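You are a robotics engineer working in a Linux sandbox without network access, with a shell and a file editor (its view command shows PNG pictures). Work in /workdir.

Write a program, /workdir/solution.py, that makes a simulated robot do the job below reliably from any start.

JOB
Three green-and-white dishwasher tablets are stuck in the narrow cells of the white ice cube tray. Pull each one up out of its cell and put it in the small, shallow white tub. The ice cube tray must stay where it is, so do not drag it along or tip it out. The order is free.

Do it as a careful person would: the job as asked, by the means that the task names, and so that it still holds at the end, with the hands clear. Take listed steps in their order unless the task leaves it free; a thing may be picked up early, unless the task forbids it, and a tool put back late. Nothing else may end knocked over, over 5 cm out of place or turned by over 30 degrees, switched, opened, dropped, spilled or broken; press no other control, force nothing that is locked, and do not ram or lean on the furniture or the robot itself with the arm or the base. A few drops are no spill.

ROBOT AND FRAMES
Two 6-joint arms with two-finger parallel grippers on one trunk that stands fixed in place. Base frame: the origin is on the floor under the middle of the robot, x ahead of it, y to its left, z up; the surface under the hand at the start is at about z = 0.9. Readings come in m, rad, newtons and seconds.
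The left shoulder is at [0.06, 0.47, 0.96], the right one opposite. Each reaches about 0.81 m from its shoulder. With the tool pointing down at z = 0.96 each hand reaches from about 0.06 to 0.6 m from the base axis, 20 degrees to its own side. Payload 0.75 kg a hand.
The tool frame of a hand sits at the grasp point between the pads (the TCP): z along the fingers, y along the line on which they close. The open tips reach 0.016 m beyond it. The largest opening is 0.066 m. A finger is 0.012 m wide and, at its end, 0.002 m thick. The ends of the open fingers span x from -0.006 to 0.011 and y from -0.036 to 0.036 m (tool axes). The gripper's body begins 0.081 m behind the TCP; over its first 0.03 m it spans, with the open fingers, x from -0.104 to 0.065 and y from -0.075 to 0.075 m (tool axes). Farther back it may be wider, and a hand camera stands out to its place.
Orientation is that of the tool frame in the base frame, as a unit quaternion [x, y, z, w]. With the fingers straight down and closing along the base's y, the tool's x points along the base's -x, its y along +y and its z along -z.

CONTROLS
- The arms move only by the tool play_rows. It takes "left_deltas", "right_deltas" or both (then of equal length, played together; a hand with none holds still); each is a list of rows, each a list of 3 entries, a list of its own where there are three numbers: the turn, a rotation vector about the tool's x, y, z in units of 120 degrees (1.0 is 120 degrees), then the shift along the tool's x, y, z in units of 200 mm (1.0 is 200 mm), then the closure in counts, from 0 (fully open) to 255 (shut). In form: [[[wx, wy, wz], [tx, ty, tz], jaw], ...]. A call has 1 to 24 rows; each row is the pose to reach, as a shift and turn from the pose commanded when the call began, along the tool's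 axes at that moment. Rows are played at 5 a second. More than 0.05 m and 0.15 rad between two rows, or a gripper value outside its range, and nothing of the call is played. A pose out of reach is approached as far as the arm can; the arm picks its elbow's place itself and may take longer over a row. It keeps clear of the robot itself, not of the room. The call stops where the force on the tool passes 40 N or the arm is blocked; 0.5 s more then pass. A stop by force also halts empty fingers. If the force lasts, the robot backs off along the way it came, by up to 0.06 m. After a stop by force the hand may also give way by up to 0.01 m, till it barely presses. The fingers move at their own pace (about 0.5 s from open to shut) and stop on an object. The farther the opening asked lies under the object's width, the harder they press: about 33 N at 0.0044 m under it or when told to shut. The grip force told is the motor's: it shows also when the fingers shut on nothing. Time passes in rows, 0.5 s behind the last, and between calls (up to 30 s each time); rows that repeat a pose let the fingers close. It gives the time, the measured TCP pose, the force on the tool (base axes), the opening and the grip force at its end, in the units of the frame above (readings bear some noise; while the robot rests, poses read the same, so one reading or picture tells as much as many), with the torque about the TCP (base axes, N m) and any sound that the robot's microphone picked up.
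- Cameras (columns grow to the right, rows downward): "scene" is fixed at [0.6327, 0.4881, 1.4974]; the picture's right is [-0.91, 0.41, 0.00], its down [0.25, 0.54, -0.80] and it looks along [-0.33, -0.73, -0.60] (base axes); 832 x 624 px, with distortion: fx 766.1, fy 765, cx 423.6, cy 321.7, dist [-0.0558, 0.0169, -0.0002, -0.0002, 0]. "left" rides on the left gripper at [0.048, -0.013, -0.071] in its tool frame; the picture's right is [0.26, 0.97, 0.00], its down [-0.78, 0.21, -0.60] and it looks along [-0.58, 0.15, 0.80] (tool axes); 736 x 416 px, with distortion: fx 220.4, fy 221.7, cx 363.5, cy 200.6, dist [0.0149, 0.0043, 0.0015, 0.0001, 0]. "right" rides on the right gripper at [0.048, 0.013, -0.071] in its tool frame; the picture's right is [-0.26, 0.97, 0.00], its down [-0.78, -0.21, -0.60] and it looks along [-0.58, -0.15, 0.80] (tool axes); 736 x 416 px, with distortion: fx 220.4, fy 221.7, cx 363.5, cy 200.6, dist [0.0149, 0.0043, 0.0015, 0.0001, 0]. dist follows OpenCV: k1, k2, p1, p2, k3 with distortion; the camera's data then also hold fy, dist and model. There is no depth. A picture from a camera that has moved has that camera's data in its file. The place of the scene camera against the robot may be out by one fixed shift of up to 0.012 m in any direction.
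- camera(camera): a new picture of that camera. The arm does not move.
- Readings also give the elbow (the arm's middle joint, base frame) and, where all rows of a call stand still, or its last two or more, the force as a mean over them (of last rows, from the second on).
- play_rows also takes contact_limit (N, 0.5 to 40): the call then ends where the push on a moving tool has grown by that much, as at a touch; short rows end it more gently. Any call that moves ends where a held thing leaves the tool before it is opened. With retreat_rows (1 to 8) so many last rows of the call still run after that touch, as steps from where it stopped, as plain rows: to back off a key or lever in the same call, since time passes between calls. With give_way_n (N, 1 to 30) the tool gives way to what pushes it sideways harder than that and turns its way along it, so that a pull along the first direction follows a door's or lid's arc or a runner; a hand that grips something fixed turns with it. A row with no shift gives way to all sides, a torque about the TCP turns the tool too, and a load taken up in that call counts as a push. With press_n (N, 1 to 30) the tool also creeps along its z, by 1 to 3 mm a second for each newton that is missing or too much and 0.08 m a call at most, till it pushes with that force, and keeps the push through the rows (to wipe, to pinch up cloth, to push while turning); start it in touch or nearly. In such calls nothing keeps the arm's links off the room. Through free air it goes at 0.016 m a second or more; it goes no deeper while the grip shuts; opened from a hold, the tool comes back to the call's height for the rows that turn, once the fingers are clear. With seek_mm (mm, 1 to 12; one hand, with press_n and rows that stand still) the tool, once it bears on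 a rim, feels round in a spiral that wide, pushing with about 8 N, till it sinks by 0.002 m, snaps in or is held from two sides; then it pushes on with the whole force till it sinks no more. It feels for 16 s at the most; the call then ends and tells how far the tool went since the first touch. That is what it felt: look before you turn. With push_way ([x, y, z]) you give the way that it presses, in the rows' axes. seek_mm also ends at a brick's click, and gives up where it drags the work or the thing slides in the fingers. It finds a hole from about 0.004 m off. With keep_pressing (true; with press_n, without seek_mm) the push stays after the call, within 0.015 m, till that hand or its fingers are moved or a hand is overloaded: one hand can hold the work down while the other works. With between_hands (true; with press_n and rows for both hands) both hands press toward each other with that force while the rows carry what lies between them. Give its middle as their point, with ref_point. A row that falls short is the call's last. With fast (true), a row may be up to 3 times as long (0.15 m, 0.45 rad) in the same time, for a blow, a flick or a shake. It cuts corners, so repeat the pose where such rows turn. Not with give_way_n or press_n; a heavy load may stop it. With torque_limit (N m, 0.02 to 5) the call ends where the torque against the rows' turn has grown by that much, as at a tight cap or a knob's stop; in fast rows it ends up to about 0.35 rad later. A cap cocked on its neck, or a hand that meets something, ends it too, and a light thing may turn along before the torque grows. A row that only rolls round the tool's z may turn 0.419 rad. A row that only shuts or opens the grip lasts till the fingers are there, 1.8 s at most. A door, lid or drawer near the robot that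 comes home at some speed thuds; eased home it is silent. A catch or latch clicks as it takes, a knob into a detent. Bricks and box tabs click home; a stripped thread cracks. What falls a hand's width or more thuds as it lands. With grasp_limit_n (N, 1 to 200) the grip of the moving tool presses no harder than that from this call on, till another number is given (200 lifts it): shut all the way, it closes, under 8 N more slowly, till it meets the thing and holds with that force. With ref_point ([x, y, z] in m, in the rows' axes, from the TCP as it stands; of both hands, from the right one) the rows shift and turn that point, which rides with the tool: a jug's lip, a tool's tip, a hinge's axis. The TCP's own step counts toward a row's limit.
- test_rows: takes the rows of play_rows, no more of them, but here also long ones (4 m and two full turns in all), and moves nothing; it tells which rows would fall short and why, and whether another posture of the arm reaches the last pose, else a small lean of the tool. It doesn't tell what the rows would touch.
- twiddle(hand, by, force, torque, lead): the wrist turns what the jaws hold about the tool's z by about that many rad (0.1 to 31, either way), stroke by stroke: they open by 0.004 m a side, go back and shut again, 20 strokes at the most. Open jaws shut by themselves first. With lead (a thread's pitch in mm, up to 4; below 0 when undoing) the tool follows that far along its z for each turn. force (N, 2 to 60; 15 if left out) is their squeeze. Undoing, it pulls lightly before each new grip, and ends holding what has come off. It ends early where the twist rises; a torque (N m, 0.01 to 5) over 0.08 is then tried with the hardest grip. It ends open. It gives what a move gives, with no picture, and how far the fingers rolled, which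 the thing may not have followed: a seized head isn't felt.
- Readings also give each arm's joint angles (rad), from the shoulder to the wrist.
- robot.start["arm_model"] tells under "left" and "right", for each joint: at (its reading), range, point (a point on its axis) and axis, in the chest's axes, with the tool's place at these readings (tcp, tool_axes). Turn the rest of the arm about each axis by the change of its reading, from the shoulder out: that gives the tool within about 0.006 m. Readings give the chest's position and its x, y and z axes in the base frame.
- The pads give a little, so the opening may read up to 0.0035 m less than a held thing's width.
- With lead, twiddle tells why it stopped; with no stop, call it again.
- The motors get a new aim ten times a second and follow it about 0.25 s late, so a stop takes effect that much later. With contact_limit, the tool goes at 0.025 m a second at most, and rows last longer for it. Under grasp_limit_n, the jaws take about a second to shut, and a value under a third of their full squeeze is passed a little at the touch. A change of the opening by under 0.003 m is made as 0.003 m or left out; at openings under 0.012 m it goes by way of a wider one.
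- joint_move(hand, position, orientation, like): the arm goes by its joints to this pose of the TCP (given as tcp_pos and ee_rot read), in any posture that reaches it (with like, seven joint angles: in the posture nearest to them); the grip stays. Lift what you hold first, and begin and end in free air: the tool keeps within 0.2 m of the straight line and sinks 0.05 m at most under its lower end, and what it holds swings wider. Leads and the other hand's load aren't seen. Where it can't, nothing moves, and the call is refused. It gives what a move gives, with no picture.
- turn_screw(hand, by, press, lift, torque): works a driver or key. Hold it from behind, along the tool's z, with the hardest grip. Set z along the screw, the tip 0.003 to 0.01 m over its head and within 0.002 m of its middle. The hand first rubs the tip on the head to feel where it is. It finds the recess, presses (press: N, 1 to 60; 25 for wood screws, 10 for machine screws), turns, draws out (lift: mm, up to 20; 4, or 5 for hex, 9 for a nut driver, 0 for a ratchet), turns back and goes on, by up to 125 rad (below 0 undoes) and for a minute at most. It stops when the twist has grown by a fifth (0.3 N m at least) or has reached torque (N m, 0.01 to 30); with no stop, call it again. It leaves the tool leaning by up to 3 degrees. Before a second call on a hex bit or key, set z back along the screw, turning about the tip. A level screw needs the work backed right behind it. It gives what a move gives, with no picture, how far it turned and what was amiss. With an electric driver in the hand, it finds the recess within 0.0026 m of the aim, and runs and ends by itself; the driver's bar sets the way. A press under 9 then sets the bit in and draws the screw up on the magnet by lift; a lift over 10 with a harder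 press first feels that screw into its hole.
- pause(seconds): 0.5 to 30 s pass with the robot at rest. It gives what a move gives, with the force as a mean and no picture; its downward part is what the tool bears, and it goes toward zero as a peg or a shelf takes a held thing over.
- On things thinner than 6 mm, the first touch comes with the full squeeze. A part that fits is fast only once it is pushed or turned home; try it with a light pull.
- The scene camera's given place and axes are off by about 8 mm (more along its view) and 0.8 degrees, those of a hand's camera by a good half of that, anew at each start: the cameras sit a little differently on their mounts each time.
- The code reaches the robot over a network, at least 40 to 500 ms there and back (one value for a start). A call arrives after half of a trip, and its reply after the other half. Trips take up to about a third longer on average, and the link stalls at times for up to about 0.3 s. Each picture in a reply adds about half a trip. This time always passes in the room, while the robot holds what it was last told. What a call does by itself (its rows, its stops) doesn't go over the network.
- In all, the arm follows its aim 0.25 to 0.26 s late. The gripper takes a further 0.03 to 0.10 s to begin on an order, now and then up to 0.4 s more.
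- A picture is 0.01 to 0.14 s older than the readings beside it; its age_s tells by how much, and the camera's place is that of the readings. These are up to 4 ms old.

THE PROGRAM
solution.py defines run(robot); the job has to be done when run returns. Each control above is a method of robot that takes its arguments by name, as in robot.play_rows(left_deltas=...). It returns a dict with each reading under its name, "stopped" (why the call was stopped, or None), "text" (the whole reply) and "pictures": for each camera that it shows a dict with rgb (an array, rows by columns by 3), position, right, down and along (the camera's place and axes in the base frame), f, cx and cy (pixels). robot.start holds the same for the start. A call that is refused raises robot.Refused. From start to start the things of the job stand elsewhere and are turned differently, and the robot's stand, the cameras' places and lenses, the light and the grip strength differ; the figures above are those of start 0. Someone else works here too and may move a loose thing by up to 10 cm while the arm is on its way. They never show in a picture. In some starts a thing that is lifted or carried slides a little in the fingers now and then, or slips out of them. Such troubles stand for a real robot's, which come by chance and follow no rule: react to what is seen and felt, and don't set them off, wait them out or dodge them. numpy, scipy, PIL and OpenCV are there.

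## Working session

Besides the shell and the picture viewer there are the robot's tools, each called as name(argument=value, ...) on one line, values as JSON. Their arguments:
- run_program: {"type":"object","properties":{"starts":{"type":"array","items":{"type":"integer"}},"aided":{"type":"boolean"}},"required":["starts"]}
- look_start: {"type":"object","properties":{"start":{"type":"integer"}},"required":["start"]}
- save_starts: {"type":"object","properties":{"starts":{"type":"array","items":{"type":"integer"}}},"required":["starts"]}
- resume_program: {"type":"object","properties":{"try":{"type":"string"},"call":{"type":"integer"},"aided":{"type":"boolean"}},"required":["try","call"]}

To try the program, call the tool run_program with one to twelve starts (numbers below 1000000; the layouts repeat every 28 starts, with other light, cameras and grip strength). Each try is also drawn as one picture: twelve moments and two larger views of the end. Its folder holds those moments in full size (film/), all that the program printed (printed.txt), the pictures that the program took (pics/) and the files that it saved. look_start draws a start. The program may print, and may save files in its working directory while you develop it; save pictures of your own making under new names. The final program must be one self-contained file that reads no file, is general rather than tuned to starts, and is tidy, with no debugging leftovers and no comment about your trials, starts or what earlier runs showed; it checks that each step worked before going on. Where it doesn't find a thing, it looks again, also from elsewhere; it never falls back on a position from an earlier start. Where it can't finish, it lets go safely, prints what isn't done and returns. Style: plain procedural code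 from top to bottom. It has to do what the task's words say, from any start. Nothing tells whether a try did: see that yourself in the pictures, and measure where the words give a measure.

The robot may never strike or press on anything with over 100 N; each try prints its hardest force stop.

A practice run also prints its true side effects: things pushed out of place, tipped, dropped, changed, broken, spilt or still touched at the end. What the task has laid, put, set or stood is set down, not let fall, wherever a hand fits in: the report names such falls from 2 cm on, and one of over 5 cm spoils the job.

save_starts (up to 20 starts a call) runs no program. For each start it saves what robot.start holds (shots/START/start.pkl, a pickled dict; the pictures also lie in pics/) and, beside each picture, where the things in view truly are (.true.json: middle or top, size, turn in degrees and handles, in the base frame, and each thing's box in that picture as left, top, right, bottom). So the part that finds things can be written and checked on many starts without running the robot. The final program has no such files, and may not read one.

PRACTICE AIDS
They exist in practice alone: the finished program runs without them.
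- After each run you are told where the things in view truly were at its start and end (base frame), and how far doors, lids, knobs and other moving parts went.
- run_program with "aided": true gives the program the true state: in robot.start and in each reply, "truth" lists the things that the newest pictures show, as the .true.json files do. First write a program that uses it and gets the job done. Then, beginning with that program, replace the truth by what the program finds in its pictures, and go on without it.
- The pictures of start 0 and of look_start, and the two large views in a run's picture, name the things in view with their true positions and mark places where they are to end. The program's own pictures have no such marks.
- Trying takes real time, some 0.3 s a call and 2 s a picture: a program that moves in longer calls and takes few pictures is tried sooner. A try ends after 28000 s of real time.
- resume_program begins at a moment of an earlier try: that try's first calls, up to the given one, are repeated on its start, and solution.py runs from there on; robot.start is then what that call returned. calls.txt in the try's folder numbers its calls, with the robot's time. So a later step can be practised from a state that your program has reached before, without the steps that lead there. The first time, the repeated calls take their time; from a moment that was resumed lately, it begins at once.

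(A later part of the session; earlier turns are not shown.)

View /workdir/pics/m025.png

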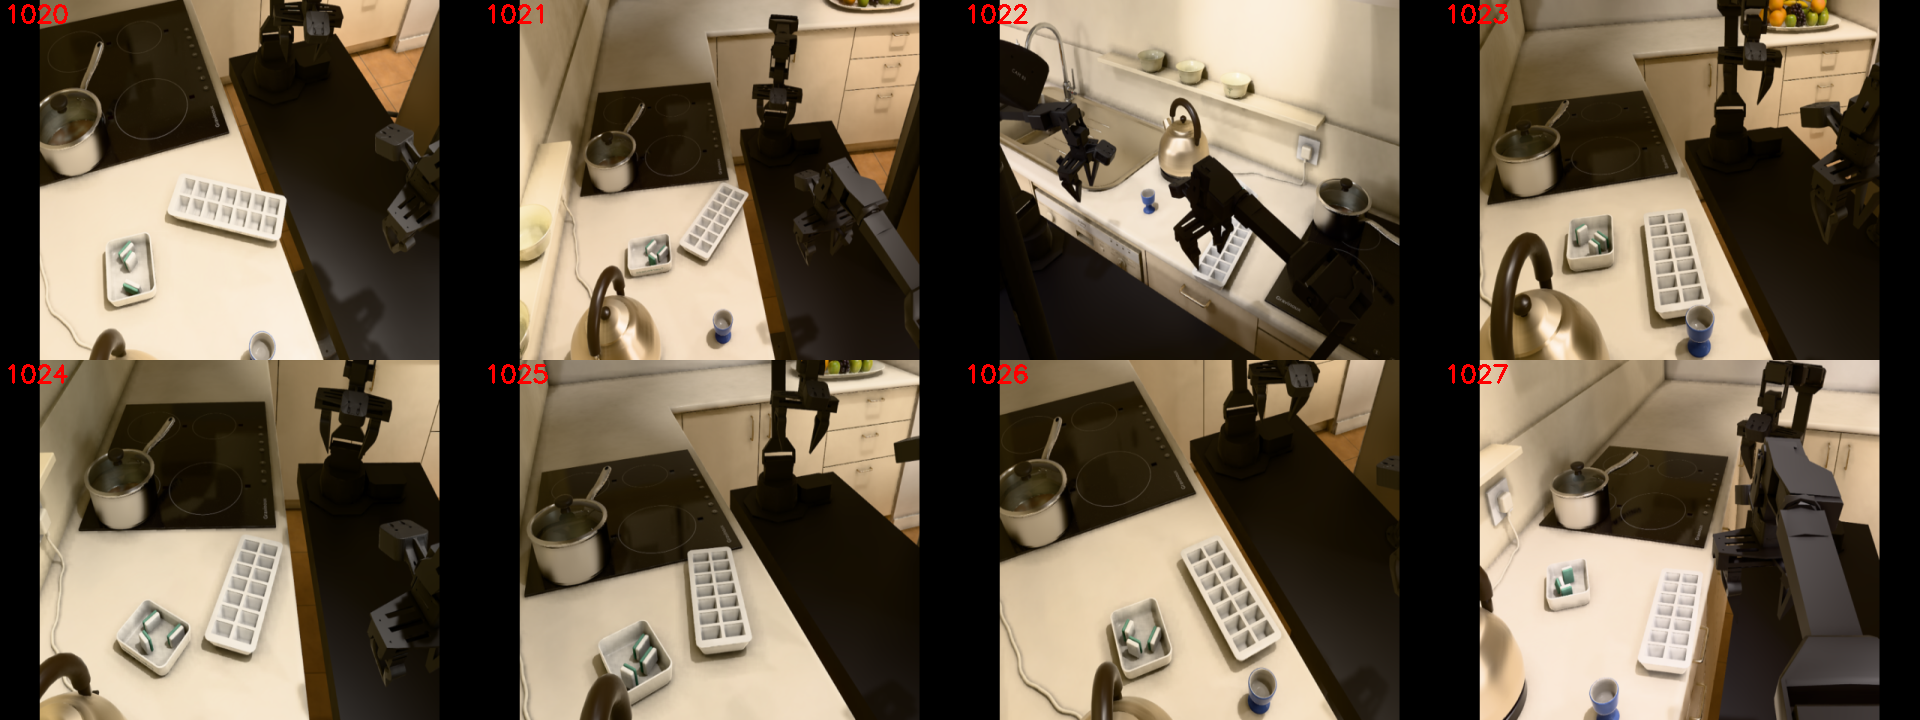

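View /workdir/pics/m026.png

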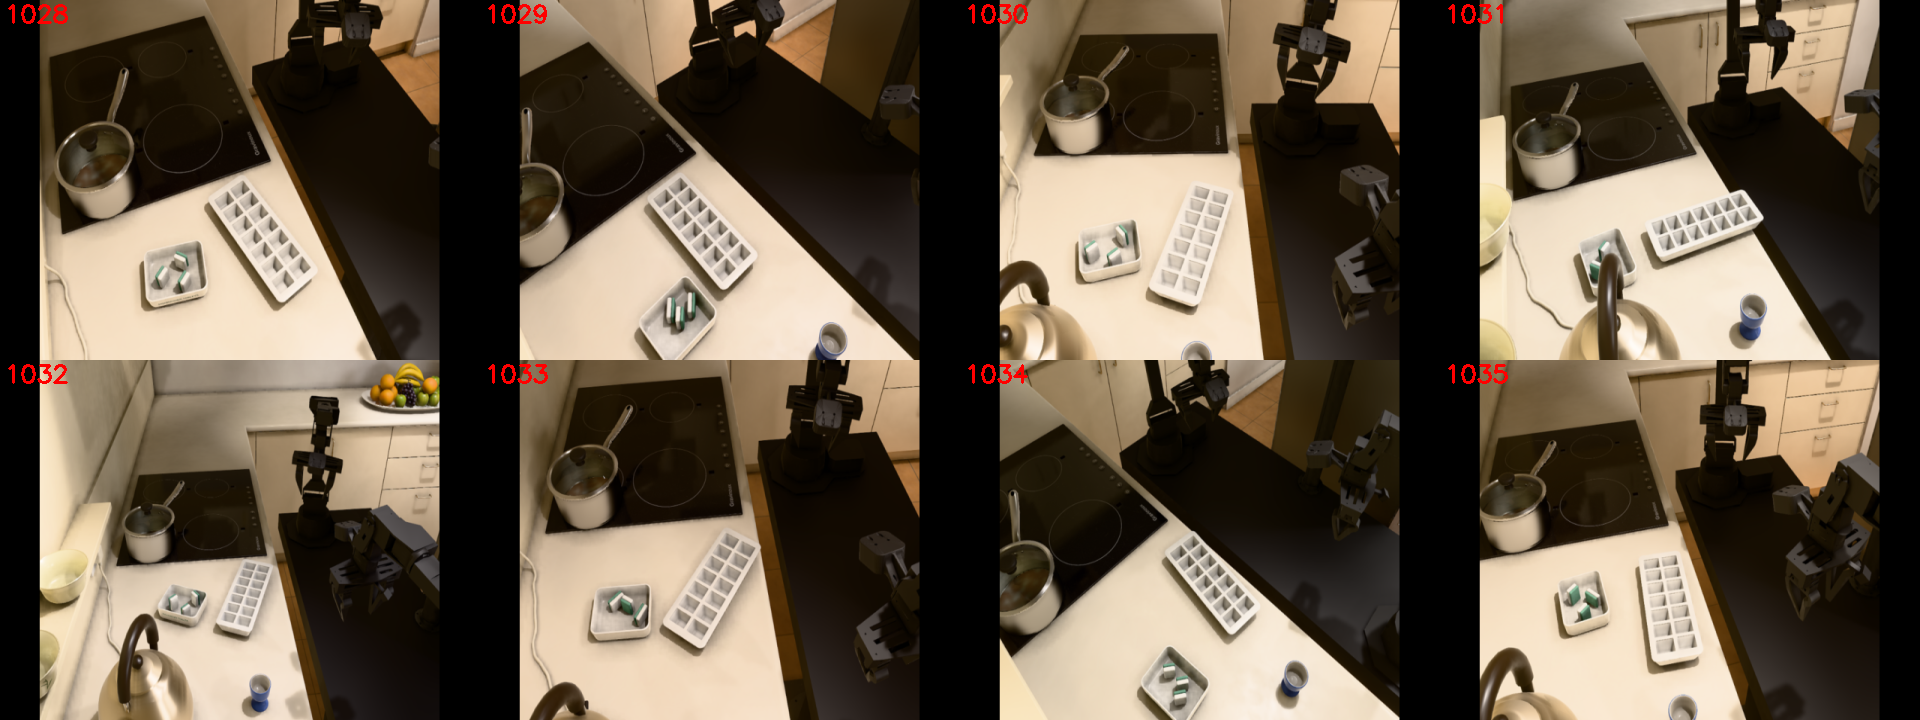

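```bash
cd /workdir && sed -n 1,560p solution.py
```

```text
"""Pull three dishwasher tablets out of an ice cube tray and set them down in a tub.

The arms' readings are off by several degrees, so all close work is steered by the hand's
camera: its place on the hand is found from the fingers, and the hand's place against the
tray or the tub from their outlines. Poses are 4 x 4 matrices, lengths metres.
"""
import cv2
import numpy as np
from scipy.spatial.transform import Rotation

# The things. The frames of the tray and the tub lie in their top faces, x along their length.
COUNTER, FLOOR, TRAY_TOP, TUB_TOP = 0.9, 0.904, 0.932, 0.935
TRAY_HALF, CELL_HALF, CELL_PITCH, CELL_ROW = (0.135, 0.0525), (0.0143, 0.0189), 0.0352, 0.0223
CELLS = np.array([(i * CELL_PITCH, j * CELL_ROW, 0) for i in range(-3, 4) for j in (-1, 1)])
TUB_HALF, TUB_WALL, TUB_CORNER, TUB_TAPER = (0.0625, 0.05), 0.003, 0.015, 0.0042
TABLETS, TABLET_HALF, GREEN_FROM = 3, np.array([0.0075, 0.013, 0.018]), 0.002  # green where x is larger
TABLET_POINTS = TABLET_HALF * np.stack(np.meshgrid(*[(-1, 0, 1)] * 3), -1).reshape(-1, 3)
TABLET_EDGES = np.array([np.roll((a, b, along), k) for a in (-1, 1) for b in (-1, 1) for k in range(3)
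                         for along in (-0.6, -0.2, 0.2, 0.6)])  # points on them, in half sizes
ON_COUNTER, IN_TUB, ON_TRAY = -3, -2, -1  # the zones; those of the cells are their numbers
COUNTER_EDGE, WORK_MIDDLE, WORK_RADIUS = 0.25, (0.5, 0.0), 0.3
GRID = 0.002

# The robot. TIP and WRIST are places along the tool's z.
SIDES = {"right": -1, "left": 1}
SHOULDERS = {hand: np.array([0.06, 0.47 * side, 0.96]) for hand, side in SIDES.items()}
WRIST, ARM_LENGTH, WRIST_REACH, EASY_REACH = -0.2, 0.607, 0.595, 0.582
TIP, TIP_HALF_WIDTH, FULL_OPENING = 0.016, 0.0048, 0.066
FAIR_MOUNT, GOOD_MOUNT = 0.45, 0.7  # how much of each finger's outline a picture must show
STRIDE, BACKLASH = 0.003, 0.018

# The handling.
GRIP_FORCE, ATTEMPTS = 20, 9
OPEN_BY, LOOSE_OPEN_BY, RELEASE_BY = 0.014, 0.03, 0.012  # how much wider than the tablet the fingers open
TIP_GAP, RELEASE_GAP, CARRY_HEIGHT = 0.002, 0.007, 0.992
LEANS = np.radians(np.arange(0, 58, 1.5))
LOOKOUTS = {hand: [((x, y * side, z), (1, -turn * side), lean) for x, y, z, turn, lean in
                   ((0.3, 0.08, 1.06, 0.3, 0.0), (0.42, 0.08, 1.04, 0.5, 0.2), (0.32, -0.02, 1.05, 0.9, 0.1))]
            for hand, side in SIDES.items()}  # fingertips, forward direction, lean
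UP = np.array([0.0, 0.0, 1.0])


# ---------------------------------------------------------------- geometry

def pose(place=(0, 0, 0), turn=(0, 0, 0)):
    """The pose with this place and this rotation vector."""
    frame = np.eye(4)
    frame[:3, :3] = Rotation.from_rotvec(turn).as_matrix()
    frame[:3, 3] = place
    return frame


def turn_of(frame):
    return Rotation.from_matrix(frame[:3, :3]).as_rotvec()


def inverse(frame):
    return np.linalg.inv(frame)


def moved(frame, points):
    return np.asarray(points) @ frame[:3, :3].T + frame[:3, 3]


def moved_by_each(frames, points):
    return frames[:, None, :3, 3] + points @ frames[:, :3, :3].transpose(0, 2, 1)


def length(vector):
    return np.linalg.norm(vector, axis=-1)


def distance(frame, other):
    return length(frame[:3, 3] - other[:3, 3])


def unit(vector):
    return vector / np.maximum(length(vector), 1e-12)[..., None]


def between(start, end, step):
    """Poses on the straight way from one pose (left out) to another, at most this far apart."""
    shift, turn = end[:3, 3] - start[:3, 3], turn_of(inverse(start) @ end)
    count = int(max(length(shift) / step, length(turn) / min(5 * step, 0.14))) + 1
    return [pose(k / count * shift) @ start @ pose(turn=k / count * turn) for k in range(1, count + 1)]


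def turned(frame, point, turn):
    """A pose after a turn about a point."""
    return pose(point, turn) @ pose(-np.asarray(point)) @ frame


def room_in(frame, half, corner, points):
    """How far points lie inside a level rectangle with round corners (below 0: outside)."""
    over = np.abs(moved(inverse(frame), points)[..., :2]) - half + corner
    return corner - length(np.maximum(over, 0)) - np.minimum(over.max(-1), 0)


def camera_pose(picture):
    """Where the robot says that the picture was taken from."""
    axes = np.column_stack([picture["right"], picture["down"], picture["along"]])
    return pose(picture["position"], Rotation.from_matrix(axes).as_rotvec())


def project(picture, points):
    """Pixels of points in the camera's frame; those out of the lens's field land far outside."""
    depth = np.maximum(points[..., 2], 1e-6)
    x, y = np.clip(points[..., 0] / depth, -2.5, 2.5), np.clip(points[..., 1] / depth, -2.5, 2.5)
    k1, k2, p1, p2, k3 = picture.get("dist", np.zeros(5))
    r = x * x + y * y
    radial = 1 + r * (k1 + r * (k2 + r * k3))
    u = x * radial + 2 * p1 * x * y + p2 * (r + 2 * x * x)
    v = y * radial + 2 * p2 * x * y + p1 * (r + 2 * y * y)
    return np.stack([picture["f"] * u + picture["cx"], picture.get("fy", picture["f"]) * v + picture["cy"]], -1)


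def in_view(picture, pixels):
    rows, columns = picture["rgb"].shape[:2]
    return (pixels > 2).all(-1) & (pixels < (columns - 3, rows - 3)).all(-1)


def sample(image, pixels):
    grid = pixels.reshape(len(pixels), -1, 2).astype(np.float32)
    values = cv2.remap(image, grid, None, cv2.INTER_LINEAR, borderMode=cv2.BORDER_REPLICATE)
    return values.reshape(pixels.shape[:-1] + image.shape[2:])


def brightness(picture):
    """Brightness in blue, less some red: so white plastic stands out best from a cream counter."""
    if "brightness" not in picture:
        grey = np.maximum(picture["rgb"].astype(np.float32) @ np.float32([-0.25, 0.15, 1.1]), 0)
        picture["brightness"] = cv2.GaussianBlur(grey, (0, 0), 0.6)
    return picture["brightness"]


# ---------------------------------------------------------------- outlines

DARK, WASHED_OUT = 55, 242  # the robot is darker than the first; above the second no edge shows
PLAIN, FAINT, FOOT = range(3)  # kinds of edges; either side of a faint one may be the brighter


def line_edge(start, end, bright, kind=PLAIN):
    """Rows of an outline along a straight edge: point, tangent, the way to its bright side, kind."""
    start, end = np.array(start, float), np.array(end, float)
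    points = np.linspace(start, end, int(length(end - start) / 0.004) + 2)
    return np.column_stack([points, np.tile([*unit(end - start), *bright, kind], (len(points), 1))])


def box_edges(middle, half, corner, outward, kind=PLAIN):
    """The sides of a level rectangle without its corners, bright outside (1) or inside (-1)."""
    x, y = half
    sides = []
    for s in (-1, 1):
        sides.append(line_edge((s * x, corner - y, 0), (s * x, y - corner, 0), (s * outward, 0, 0), kind))
        sides.append(line_edge((corner - x, s * y, 0), (x - corner, s * y, 0), (0, s * outward, 0), kind))
    rows = np.vstack(sides)
    rows[:, :3] += middle
    return rows


def tub_edges(inset, outward, level=0.0, kind=PLAIN):
    """An edge that runs all round the tub, with its round corners."""
    rows = [box_edges((0, 0, level), np.subtract(TUB_HALF, inset), TUB_CORNER - inset, outward, kind)]
    for angle in np.radians(np.arange(11.25, 360, 22.5)):
        way = np.array([np.cos(angle), np.sin(angle), 0])
        centre = np.sign(way) * (TUB_HALF[0] - TUB_CORNER, TUB_HALF[1] - TUB_CORNER, 0) + level * UP
        rows.append([[*(centre + (TUB_CORNER - inset) * way), -way[1], way[0], 0, *(outward * way), kind]])
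    return np.vstack(rows)


TRAY_OUTLINE = np.vstack([box_edges(cell, CELL_HALF, 0.003, 1) for cell in CELLS]
                         + [box_edges((0, 0, 0), TRAY_HALF, 0.012, -1, FAINT)])
TUB_OUTLINE = np.vstack([tub_edges(0, -1), tub_edges(TUB_WALL, 1), tub_edges(TUB_TAPER, -1, COUNTER - TUB_TOP, FOOT)])


def find_edges(picture, frame, outline, reach, contrast):
    """Looks for each point of an outline across its edge, up to reach pixels away. The frame is
    given in the camera's. Returns the pixels expected, the normals, the shifts found, their
    weights (0: no edge), and which points are shown: in the picture, clear of the black robot,
    not washed out and, if they lie at a foot, on the camera's side."""
    points = moved(frame, outline[:, :3])
    pixels = project(picture, points)
    along = unit(project(picture, points + 1e-4 * outline[:, 3:6] @ frame[:3, :3].T) - pixels)
    across = along[:, ::-1] * (1, -1)
    to_bright = project(picture, points + 1e-4 * outline[:, 6:9] @ frame[:3, :3].T) - pixels
    across *= np.sign((across * to_bright).sum(1))[:, None]

    steps = np.arange(-reach - 1, reach + 1.01, 0.5)
    line = pixels[:, None] + steps[:, None] * across[:, None]
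    profile = np.mean([sample(brightness(picture), line + k * along[:, None]) for k in (-1.5, -0.5, 0.5, 1.5)], 0)
    rise = (profile[:, 2:] - profile[:, :-2]) / (profile.max(1, keepdims=True) + 20)
    rise = np.where(outline[:, 9:] == FAINT, np.abs(rise), rise)
    before, here, after, steps = rise[:, :-2], rise[:, 1:-1], rise[:, 2:], steps[2:-2]
    merit = np.clip(here / contrast, 0, 3) * np.exp(-0.5 * (steps / reach) ** 2) * (here > before) * (here >= after)
    best = np.arange(len(outline)), merit.argmax(1)
    bend = np.minimum(before[best] - 2 * here[best] + after[best], -1e-6)
    shifts = steps[best[1]] + np.clip(0.25 * (before[best] - after[best]) / bend, -0.25, 0.25)
    facing = (outline[:, 9] != FOOT) | ((unit(points) * (outline[:, 6:9] @ frame[:3, :3].T)).sum(1) > 0.2)
    shown = in_view(picture, pixels) & facing & (profile.max(1) > DARK) & (profile.min(1) < WASHED_OUT)
    weights = np.clip(here[best] / contrast, 0, 1) * (merit[best] > 0.15) * shown
    return pixels, across, shifts, weights, shown


def fit_outline(picture, guess, outline, spread, contrast, reaches=(8, 6, 4, 3, 2, 1.5)):
    """Refines a frame (in the camera's) till its outline lies on the picture's edges. The spread
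    tells how far the guess may be off: three turns, three shifts. Returns the frame, the share
    of the points shown that lie on an edge, and the share of all points that are shown."""
    frame, spread = guess, np.array(spread)
    nudges = [pose(change[3:], change[:3]) for change in 1e-5 * np.eye(6)]
    for reach in reaches:
        pixels, across, shifts, weights, _ = find_edges(picture, frame, outline, reach, contrast)
        found = pixels + across * shifts[:, None]
        weights = weights * np.where(outline[:, 9] == FAINT, 0.3, 1)
        for _ in range(3):
            now = project(picture, moved(frame, outline[:, :3]))
            misses = ((found - now) * across).sum(1)
            slopes = np.column_stack([((project(picture, moved(frame @ nudge, outline[:, :3])) - now) * across).sum(1)
                                      for nudge in nudges]) / 1e-5
            trust = weights / (1 + (misses / (0.5 * reach)) ** 2) ** 2 / reach ** 2
            drift = inverse(guess) @ frame
            change = np.linalg.solve(slopes.T @ (slopes * trust[:, None]) + np.diag(spread ** -2.0),
                                     slopes.T @ (trust * misses) - np.r_[turn_of(drift), drift[:3, 3]] / spread ** 2)
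            frame = frame @ pose(change[3:], change[:3])
    _, _, shifts, weights, shown = find_edges(picture, frame, outline, 2, contrast)
    on_edge = (weights > 0.3) & (np.abs(shifts) < 1.0)
    return frame, on_edge.sum() / max(shown.sum(), 1), shown.mean()


# ---------------------------------------------------------------- finding the tray and the tub

def level_grid(middle, radius, height, step):
    """A square of points at one height, x along its columns and y along its rows."""
    steps = np.arange(-round(radius / step), round(radius / step) + 1) * step
    x, y = np.meshgrid(middle[0] + steps, middle[1] + steps)
    return np.dstack([x, y, np.full_like(x, height)])


def top_view(picture, image, grid):
    """An image that belongs to the picture, as it falls on the points of a grid."""
    pixels = project(picture, moved(inverse(picture["camera"]), grid))
    return sample(image, pixels) * in_view(picture, pixels)


def shifted(image, x, y):
    """A top view read this far off along x and y."""
    return np.roll(image, (-round(y / GRID), -round(x / GRID)), (0, 1))


def side_scores(evidence, half_length):
    """Evidence for an edge along the columns, as its mean over a side's length, with some slack."""
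    mean = cv2.blur(evidence, (1, 2 * round(half_length / GRID) + 1))
    return cv2.dilate(mean, np.ones((1, 3), np.uint8))


def tray_scores(view):
    """How well each place of a top view fits the middle of a tray that lies along its rows."""
    cell = 0
    for image, (half, other), back in ((view, CELL_HALF, np.asarray), (view.T, CELL_HALF[::-1], np.transpose)):
        rise = np.tanh(cv2.Sobel(image, cv2.CV_32F, 1, 0) / 0.25)
        cell = cell + back(shifted(side_scores(rise, other), half, 0) + shifted(side_scores(-rise, other), -half, 0))
    return sum(shifted(cell, x, y) for x, y, _ in CELLS) / (4 * len(CELLS))


def tub_scores(view):
    """The same for the tub, whose rim shows as a thin bright line."""
    sides = []
    for image, (half, other), back in ((view, TUB_HALF, np.asarray), (view.T, TUB_HALF[::-1], np.transpose)):
        image = cv2.blur(image, (1, 5))
        over = image - shifted(image, 2 * GRID, 0), image - shifted(image, -2 * GRID, 0)
        ridge = side_scores(np.tanh(np.maximum(np.minimum(*over) + 0.1 * np.maximum(*over), 0) / 0.03), other - 0.008)
        sides += [back(shifted(ridge, s * (half - TUB_WALL / 2), 0)) for s in (-1, 1)]
    return np.mean(np.sqrt(np.maximum(sides, 0)), 0)


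def candidates(picture, scores, height, middle, radius, tray=None):
    """The likeliest level poses at this height, around this middle and, if given, beside this tray."""
    grid = level_grid(middle, radius + TRAY_HALF[0], height, GRID)
    view, size = top_view(picture, np.log(brightness(picture) + 20), grid), len(grid)
    offsets = grid - grid[size // 2, size // 2]
    bright = cv2.blur(np.float32(view > np.log(DARK + 20)), (40, 40)) > 0.2
    allowed = np.float32((length(offsets) < radius) & (grid[..., 0] > COUNTER_EDGE) & bright)
    if tray is not None:
        allowed *= room_in(tray, TRAY_HALF, 0, grid) < -0.035
    found = []
    for degrees in range(0, 180, 3):
        turn = cv2.getRotationMatrix2D((size // 2, size // 2), degrees, 1)
        score = scores(cv2.warpAffine(view, turn, (size, size))) * cv2.warpAffine(allowed, turn, (size, size))
        frame = pose(grid[size // 2, size // 2], np.radians(degrees) * UP)
        for _ in range(3):
            _, best, _, (column, row) = cv2.minMaxLoc(score)
            found.append((best, frame @ pose(offsets[row, column])))
            cv2.circle(score, (column, row), round(0.02 / GRID), 0, -1)
    kept = []
    for _, frame in sorted(found, key=lambda entry: -entry[0]):
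        if not any(distance(frame, other) < 0.02 and abs(frame[:3, 0] @ other[:3, 0]) > 0.97 for other in kept):
            kept.append(frame)
    return kept[:8]


# ---------------------------------------------------------------- moving

def tool_pose(tip, forward, lean=0.0):
    """The TCP's pose with the fingertips at this point, the camera looking along the level
    direction forward, and the fingers leaning that way from the vertical."""
    upright = pose(tip, np.arctan2(forward[1], forward[0]) * UP) @ pose(turn=(0, np.pi - lean, 0))
    return upright @ pose((0, 0, -TIP))


def tip_of(frame):
    return moved(frame, (0, 0, TIP))


def corrected(frame, error):
    """A pose of the TCP shifted and tilted at the fingertips; an error is such a shift and turn."""
    return pose(error[:3]) @ turned(frame, tip_of(frame), error[3:])


def read_pose(state, hand):
    """The pose of a hand's TCP as the motors tell it."""
    now = state["now"]
    return pose(now[hand + "_tcp_pos"], Rotation.from_quat(now[hand + "_ee_rot"]).as_rotvec())


def true_pose(state, hand):
    """The same, less the error that the hand's camera has shown."""
    return corrected(read_pose(state, hand), state["error"][hand])


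def arm_span(state, hand, frame):
    """From the shoulder to the wrist, with the TCP at this pose."""
    return moved(corrected(frame, -state["error"][hand]), (0, 0, WRIST)) - SHOULDERS[hand]


def within_reach(state, hand, frame):
    """The pose, drawn back on the level toward the shoulder if it is out of reach."""
    span = arm_span(state, hand, frame)
    excess = length(span[:2]) - np.sqrt(WRIST_REACH ** 2 - span[2] ** 2)
    return pose(-max(excess, 0) * unit(span * (1, 1, 0))) @ frame


def move(state, hand, goal, opening=None, step=0.03, rest=0, **limits):
    """Takes a hand straight to a pose and rests there for so many rows. False if it was stopped."""
    if opening is not None:
        state["jaw"][hand] = round(255 * (1 - min(opening / FULL_OPENING, 1)))
    path = [read_pose(state, hand)]
    path += between(path[0], corrected(goal, -state["error"][hand]), step)
    path += [path[-1]] * rest
    for first in range(0, len(path) - 1, 24):
        changes = [inverse(path[first]) @ frame for frame in path[first + 1:first + 25]]
        rows = [[(turn_of(change) / np.radians(120)).tolist(), (change[:3, 3] / 0.2).tolist(), state["jaw"][hand]]
                for change in changes]
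        try:
            state["now"] = state["robot"].play_rows(**{hand + "_deltas": rows}, **limits)
        except state["robot"].Refused:
            return False
        if state["now"]["stopped"]:
            return False
    return True


def upper_arm_slope(state, hand, frame):
    """How steeply the upper arm rises with the TCP at this pose."""
    span = arm_span(state, hand, frame)
    return np.arcsin(unit(span)[2]) + np.arccos(min(length(span) / ARM_LENGTH, 1))


def lift_upper_arm(state, hand):
    """Asks the joint that lifts the upper arm to rise, till it just follows."""
    start = state["now"][hand + "_joint angles"][1]
    for _ in range(8):
        frame = read_pose(state, hand)
        axis = unit(np.cross(moved(frame, (0, 0, WRIST)) - SHOULDERS[hand], UP))
        move(state, hand, corrected(turned(frame, SHOULDERS[hand], 0.015 * axis), state["error"][hand]))
        if state["now"][hand + "_joint angles"][1] < start - 0.004:
            return


def travel(state, hand, goal, opening=None, step=0.03):
    """Takes a hand to a pose, or as near as it reaches. The joint that lifts the upper arm lags by much
    when it reverses, and the hand would sink by that; so where it has to rise on a low way, its slack is
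    taken up first."""
    goal, here = within_reach(state, hand, goal), true_pose(state, hand)
    low = [frame for frame in [here] + between(here, goal, 0.01) if tip_of(frame)[2] < CARRY_HEIGHT + 0.03]
    slopes = np.array([upper_arm_slope(state, hand, frame) for frame in low])
    if (slopes > np.minimum.accumulate(slopes) + 0.02).any():
        lift_upper_arm(state, hand)
    return move(state, hand, goal, opening, step, rest=1)


def creep(state, hand, goal):
    """Takes the fingertips straight to a point nearby, in short steps, each aimed from where the last
    one ended. The joint that lifts the upper arm sticks too much for this, so it is left as it is and
    the hand tilts a little. False if something holds the hand back."""
    way, asked = goal - tip_of(true_pose(state, hand)), 0
    while True:
        frame, rest = read_pose(state, hand), goal - tip_of(true_pose(state, hand))
        left = rest @ unit(way)
        if left < 0.0008:
            return True
        if asked + left > length(way) + BACKLASH:
            return False
        asked += min(left, STRIDE)
        wrist = moved(frame, (0, 0, WRIST))
        pitch = unit(np.cross(UP, wrist - SHOULDERS[hand]))
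        joints = (wrist, pitch), (np.array(state["now"][hand + "_elbow"]), pitch), (SHOULDERS[hand], UP)
        effects = np.column_stack([np.cross(axis, tip_of(frame) - point) for point, axis in joints])
        turns = np.linalg.solve(effects, min(left, STRIDE) * unit(way) + 0.7 * (rest - left * unit(way)))
        for (point, axis), turn in zip(joints, turns):
            frame = turned(frame, point, turn * axis)
        if not move(state, hand, corrected(frame, state["error"][hand])):
            return False


def creep_up(state, hand, rise):
    return creep(state, hand, tip_of(true_pose(state, hand)) + rise * UP)


def rise_to(state, hand, height):
    """Takes the fingertips straight up to this height, if they are below it. False if they stay below."""
    for _ in range(4):
        here = true_pose(state, hand)
        lift = height - tip_of(here)[2]
        if lift < 0.006:
            return True
        move(state, hand, within_reach(state, hand, pose(lift * UP) @ here), step=0.01)
    return False


def park(state, hand):
    """Takes an empty hand back in front of the chest, clear of the other and of the view."""
    home = tool_pose((0.13, 0.22 * SIDES[hand], 1.09), (0.3, -SIDES[hand]))
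    if distance(true_pose(state, hand), home) > 0.03:
        rise_to(state, hand, CARRY_HEIGHT)
        travel(state, hand, home, FULL_OPENING, step=0.04)


def holds(state, hand):
    """Whether the shut fingers are kept apart by something."""
    return state["jaw"][hand] == 255 and state["now"][hand + "_gripper_width"] > 0.008


# ---------------------------------------------------------------- the hand's camera against its fingers

def finger_outline(opening):
    """The straight edges of the two black fingers near their tips, in the tool's frame."""
    edges = []
    for s in (-1, 1):
        near = np.array([TIP_HALF_WIDTH, s * opening / 2, TIP])
        far = near * (-1, 1, 1)
        outer = near + (0, s * 0.0021, 0)
        far_edge, outer_edge = np.array([-0.364, s * 0.102, -1]), np.array([0.202, s * 0.434, -1])
        end = line_edge(0.8 * near + 0.2 * far, 0.2 * near + 0.8 * far, (0, 0, 1))
        edges += [end, end,
                  line_edge(far + 0.002 * far_edge, far + 0.04 * far_edge, (0, -s, 0)),
                  line_edge(outer + 0.002 * outer_edge, outer + 0.028 * outer_edge, (1, 0, 0.3))]
    return np.vstack(edges)


def find_mount(picture, nominal):
    """The camera's pose in the tool's frame, from a picture with fully open fingers, and the share
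    of its outline that the worse finger shows."""
    outline, guess = finger_outline(FULL_OPENING), inverse(nominal)
    across = find_edges(picture, guess, outline, 2, 0.12)[1]
    image = np.minimum(cv2.GaussianBlur(brightness(picture), (0, 0), 1.5), 130)
    steps = np.arange(-0.015, 0.0151, 0.001)
    shifts = np.stack(np.meshgrid(steps, steps, steps), -1).reshape(-1, 1, 3)
    pixels = project(picture, moved(guess, outline[:, :3] + shifts))
    merit = (sample(image, pixels + 2 * across) - sample(image, pixels - 2 * across)).mean(1)
    tool = fit_outline(picture, guess @ pose(shifts[merit.argmax(), 0]), outline, [0.005] * 6, 0.12, (6, 4, 3, 2, 1))[0]
    _, _, misses, weights, _ = find_edges(picture, tool, outline, 2, 0.12)
    seen = (weights > 0.9) & (np.abs(misses) < 0.7)
    return inverse(tool), min(finger.mean() for finger in np.split(seen, 2))


# ---------------------------------------------------------------- finding the tablets

def green_image(picture):
    """1 where the picture is clearly greener than its whites, else 0."""
    red, green, blue = cv2.GaussianBlur(picture["rgb"].astype(np.float32), (0, 0), 0.6).transpose(2, 0, 1)
    lit = (red > 100) & (red < 240)
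    cast = np.percentile(green[lit] / red[lit], 90) if lit.any() else 1
    return ((green - cast * red > 0.06 * (green + red + 40)) & (green > blue) & (red < 220)).astype(np.float32)


def zones_of(state, points):
    """What lies under each point: the counter, the tub, the tray's top or one of its cells."""
    zones = np.full(points.shape[:-1], ON_COUNTER)
    zones[room_in(state["tub"], TUB_HALF, TUB_CORNER, points) > 0] = IN_TUB
    zones[room_in(state["tray"], TRAY_HALF, 0, points) > 0] = ON_TRAY
    for number, cell in enumerate(CELLS):
        zones[room_in(state["tray"] @ pose(cell), CELL_HALF, 0, points) > 0] = number
    return zones


def zone_of(state, tablet):
    return zones_of(state, tablet[None, :3, 3])[0]


def top_of(tablet):
    return tablet[2, 3] + np.abs(tablet[2, :3]) @ TABLET_HALF


def bottom_of(tablet):
    return 2 * tablet[2, 3] - top_of(tablet)


def overlaps(state, picture, tablets, points, green):
    """For each of these poses of a tablet, how well the green that it would show matches the
    green seen (0 to 1). The points lie at the height of the rims, which hide what is under them."""
    eye = picture["camera"][:3, 3]
    eyes = ((eye - tablets[:, None, :3, 3]) @ tablets[:, :3, :3]).astype(np.float32)
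    rays = ((points - eye) @ tablets[:, :3, :3]).astype(np.float32) + 1e-9
    half = np.float32(TABLET_HALF - 0.0005)
    enter, leave = ((-half * np.sign(rays) - eyes) / rays).max(-1), ((half * np.sign(rays) - eyes) / rays).min(-1)
    open_to_view = (enter < 1) | (zones_of(state, points) == zones_of(state, tablets[:, None, :3, 3]))
    shown = (enter < leave) & open_to_view & (eyes[..., 0] + enter * rays[..., 0] > GREEN_FROM)
    return ((shown & green).sum(1) + 8) / ((shown | green).sum(1) + 8)


def silhouettes(picture, tablets):
    """For each of these poses of a tablet, how much of its silhouette lies on a change of colour (0 to 1)."""
    if "tints" not in picture:
        colours = np.log(cv2.GaussianBlur(np.float32(picture["rgb"]), (0, 0), 0.6) + 20)
        picture["tints"] = np.dstack([colours[..., 1], 2.5 * (colours[..., 2] - colours[..., 0])])
    frames, outward = inverse(picture["camera"]) @ tablets, np.trunc(TABLET_EDGES)
    eyes = -frames[:, None, :3, 3] @ frames[:, :3, :3]
    on_silhouette = (eyes * outward > TABLET_HALF).sum(-1) == 1
    weights = on_silhouette * length(np.cross(unit(eyes), TABLET_HALF * (outward == 0)))
    rings = [moved_by_each(frames, TABLET_EDGES * TABLET_HALF + rim * outward) for rim in (-0.0018, 0.001)]
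    inner, outer = (sample(picture["tints"], project(picture, ring)) for ring in rings)
    return (np.tanh(length(inner - outer) / 0.15) * weights).sum(1) / weights.sum(1)


def likelihoods(state, picture, tablets, points, green):
    """How well each pose explains the green and the edges seen. A tablet doesn't stick in the tub's
    wall, and it is likely to be about where one has been put."""
    room = room_in(state["tub"], TUB_HALF, TUB_CORNER, moved_by_each(tablets, TABLET_POINTS))
    in_wall = np.maximum(np.minimum(TUB_WALL - room.min(1), room.max(1)), 0)
    near = [np.exp(-(length((tablets - state["tub"] @ put)[:, :2, 3]) / 0.018) ** 2) for put in state["put"]]
    weights = 0.1 + silhouettes(picture, tablets) - 30 * in_wall + 0.15 * np.max(near + [0 * in_wall], 0)
    return weights * (0.15 + 0.85 * overlaps(state, picture, tablets, points, green))


def fit_in_cell(state, picture, points, green):
    """The tablet, upright in a cell, that best explains a green patch, and its overlap."""
    patch = moved(inverse(state["tray"]), points[green].mean(0))
    centre = (0, 0, FLOOR + TABLET_HALF[2] - TRAY_TOP)
    tablets = np.array([state["tray"] @ pose(cell + centre + (x, y, 0), turn * UP)
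                        for cell in CELLS[np.argsort(length(CELLS - patch))[:2]] for turn in (0, np.pi)
                        for x in np.arange(-0.007, 0.0071, 0.001) for y in np.arange(-0.006, 0.0061, 0.002)])
    scores = overlaps(state, picture, tablets, points, green)
    return tablets[scores.argmax()], scores.max()


def loose_guesses(picture, patch, floor):
    """Poses in which a tablet that stands or lies on a floor of this height shows its green at this point,
    in whole or with its foot hidden."""
    eye, tablets = picture["camera"][:3, 3], []
    layer = np.array([(TABLET_HALF[0] - GREEN_FROM) / 2, *TABLET_HALF[1:]])
    for tipped in ((0, 0, 0), (1, 0, 0), (0, 1, 0), (0, -1, 0)):
```

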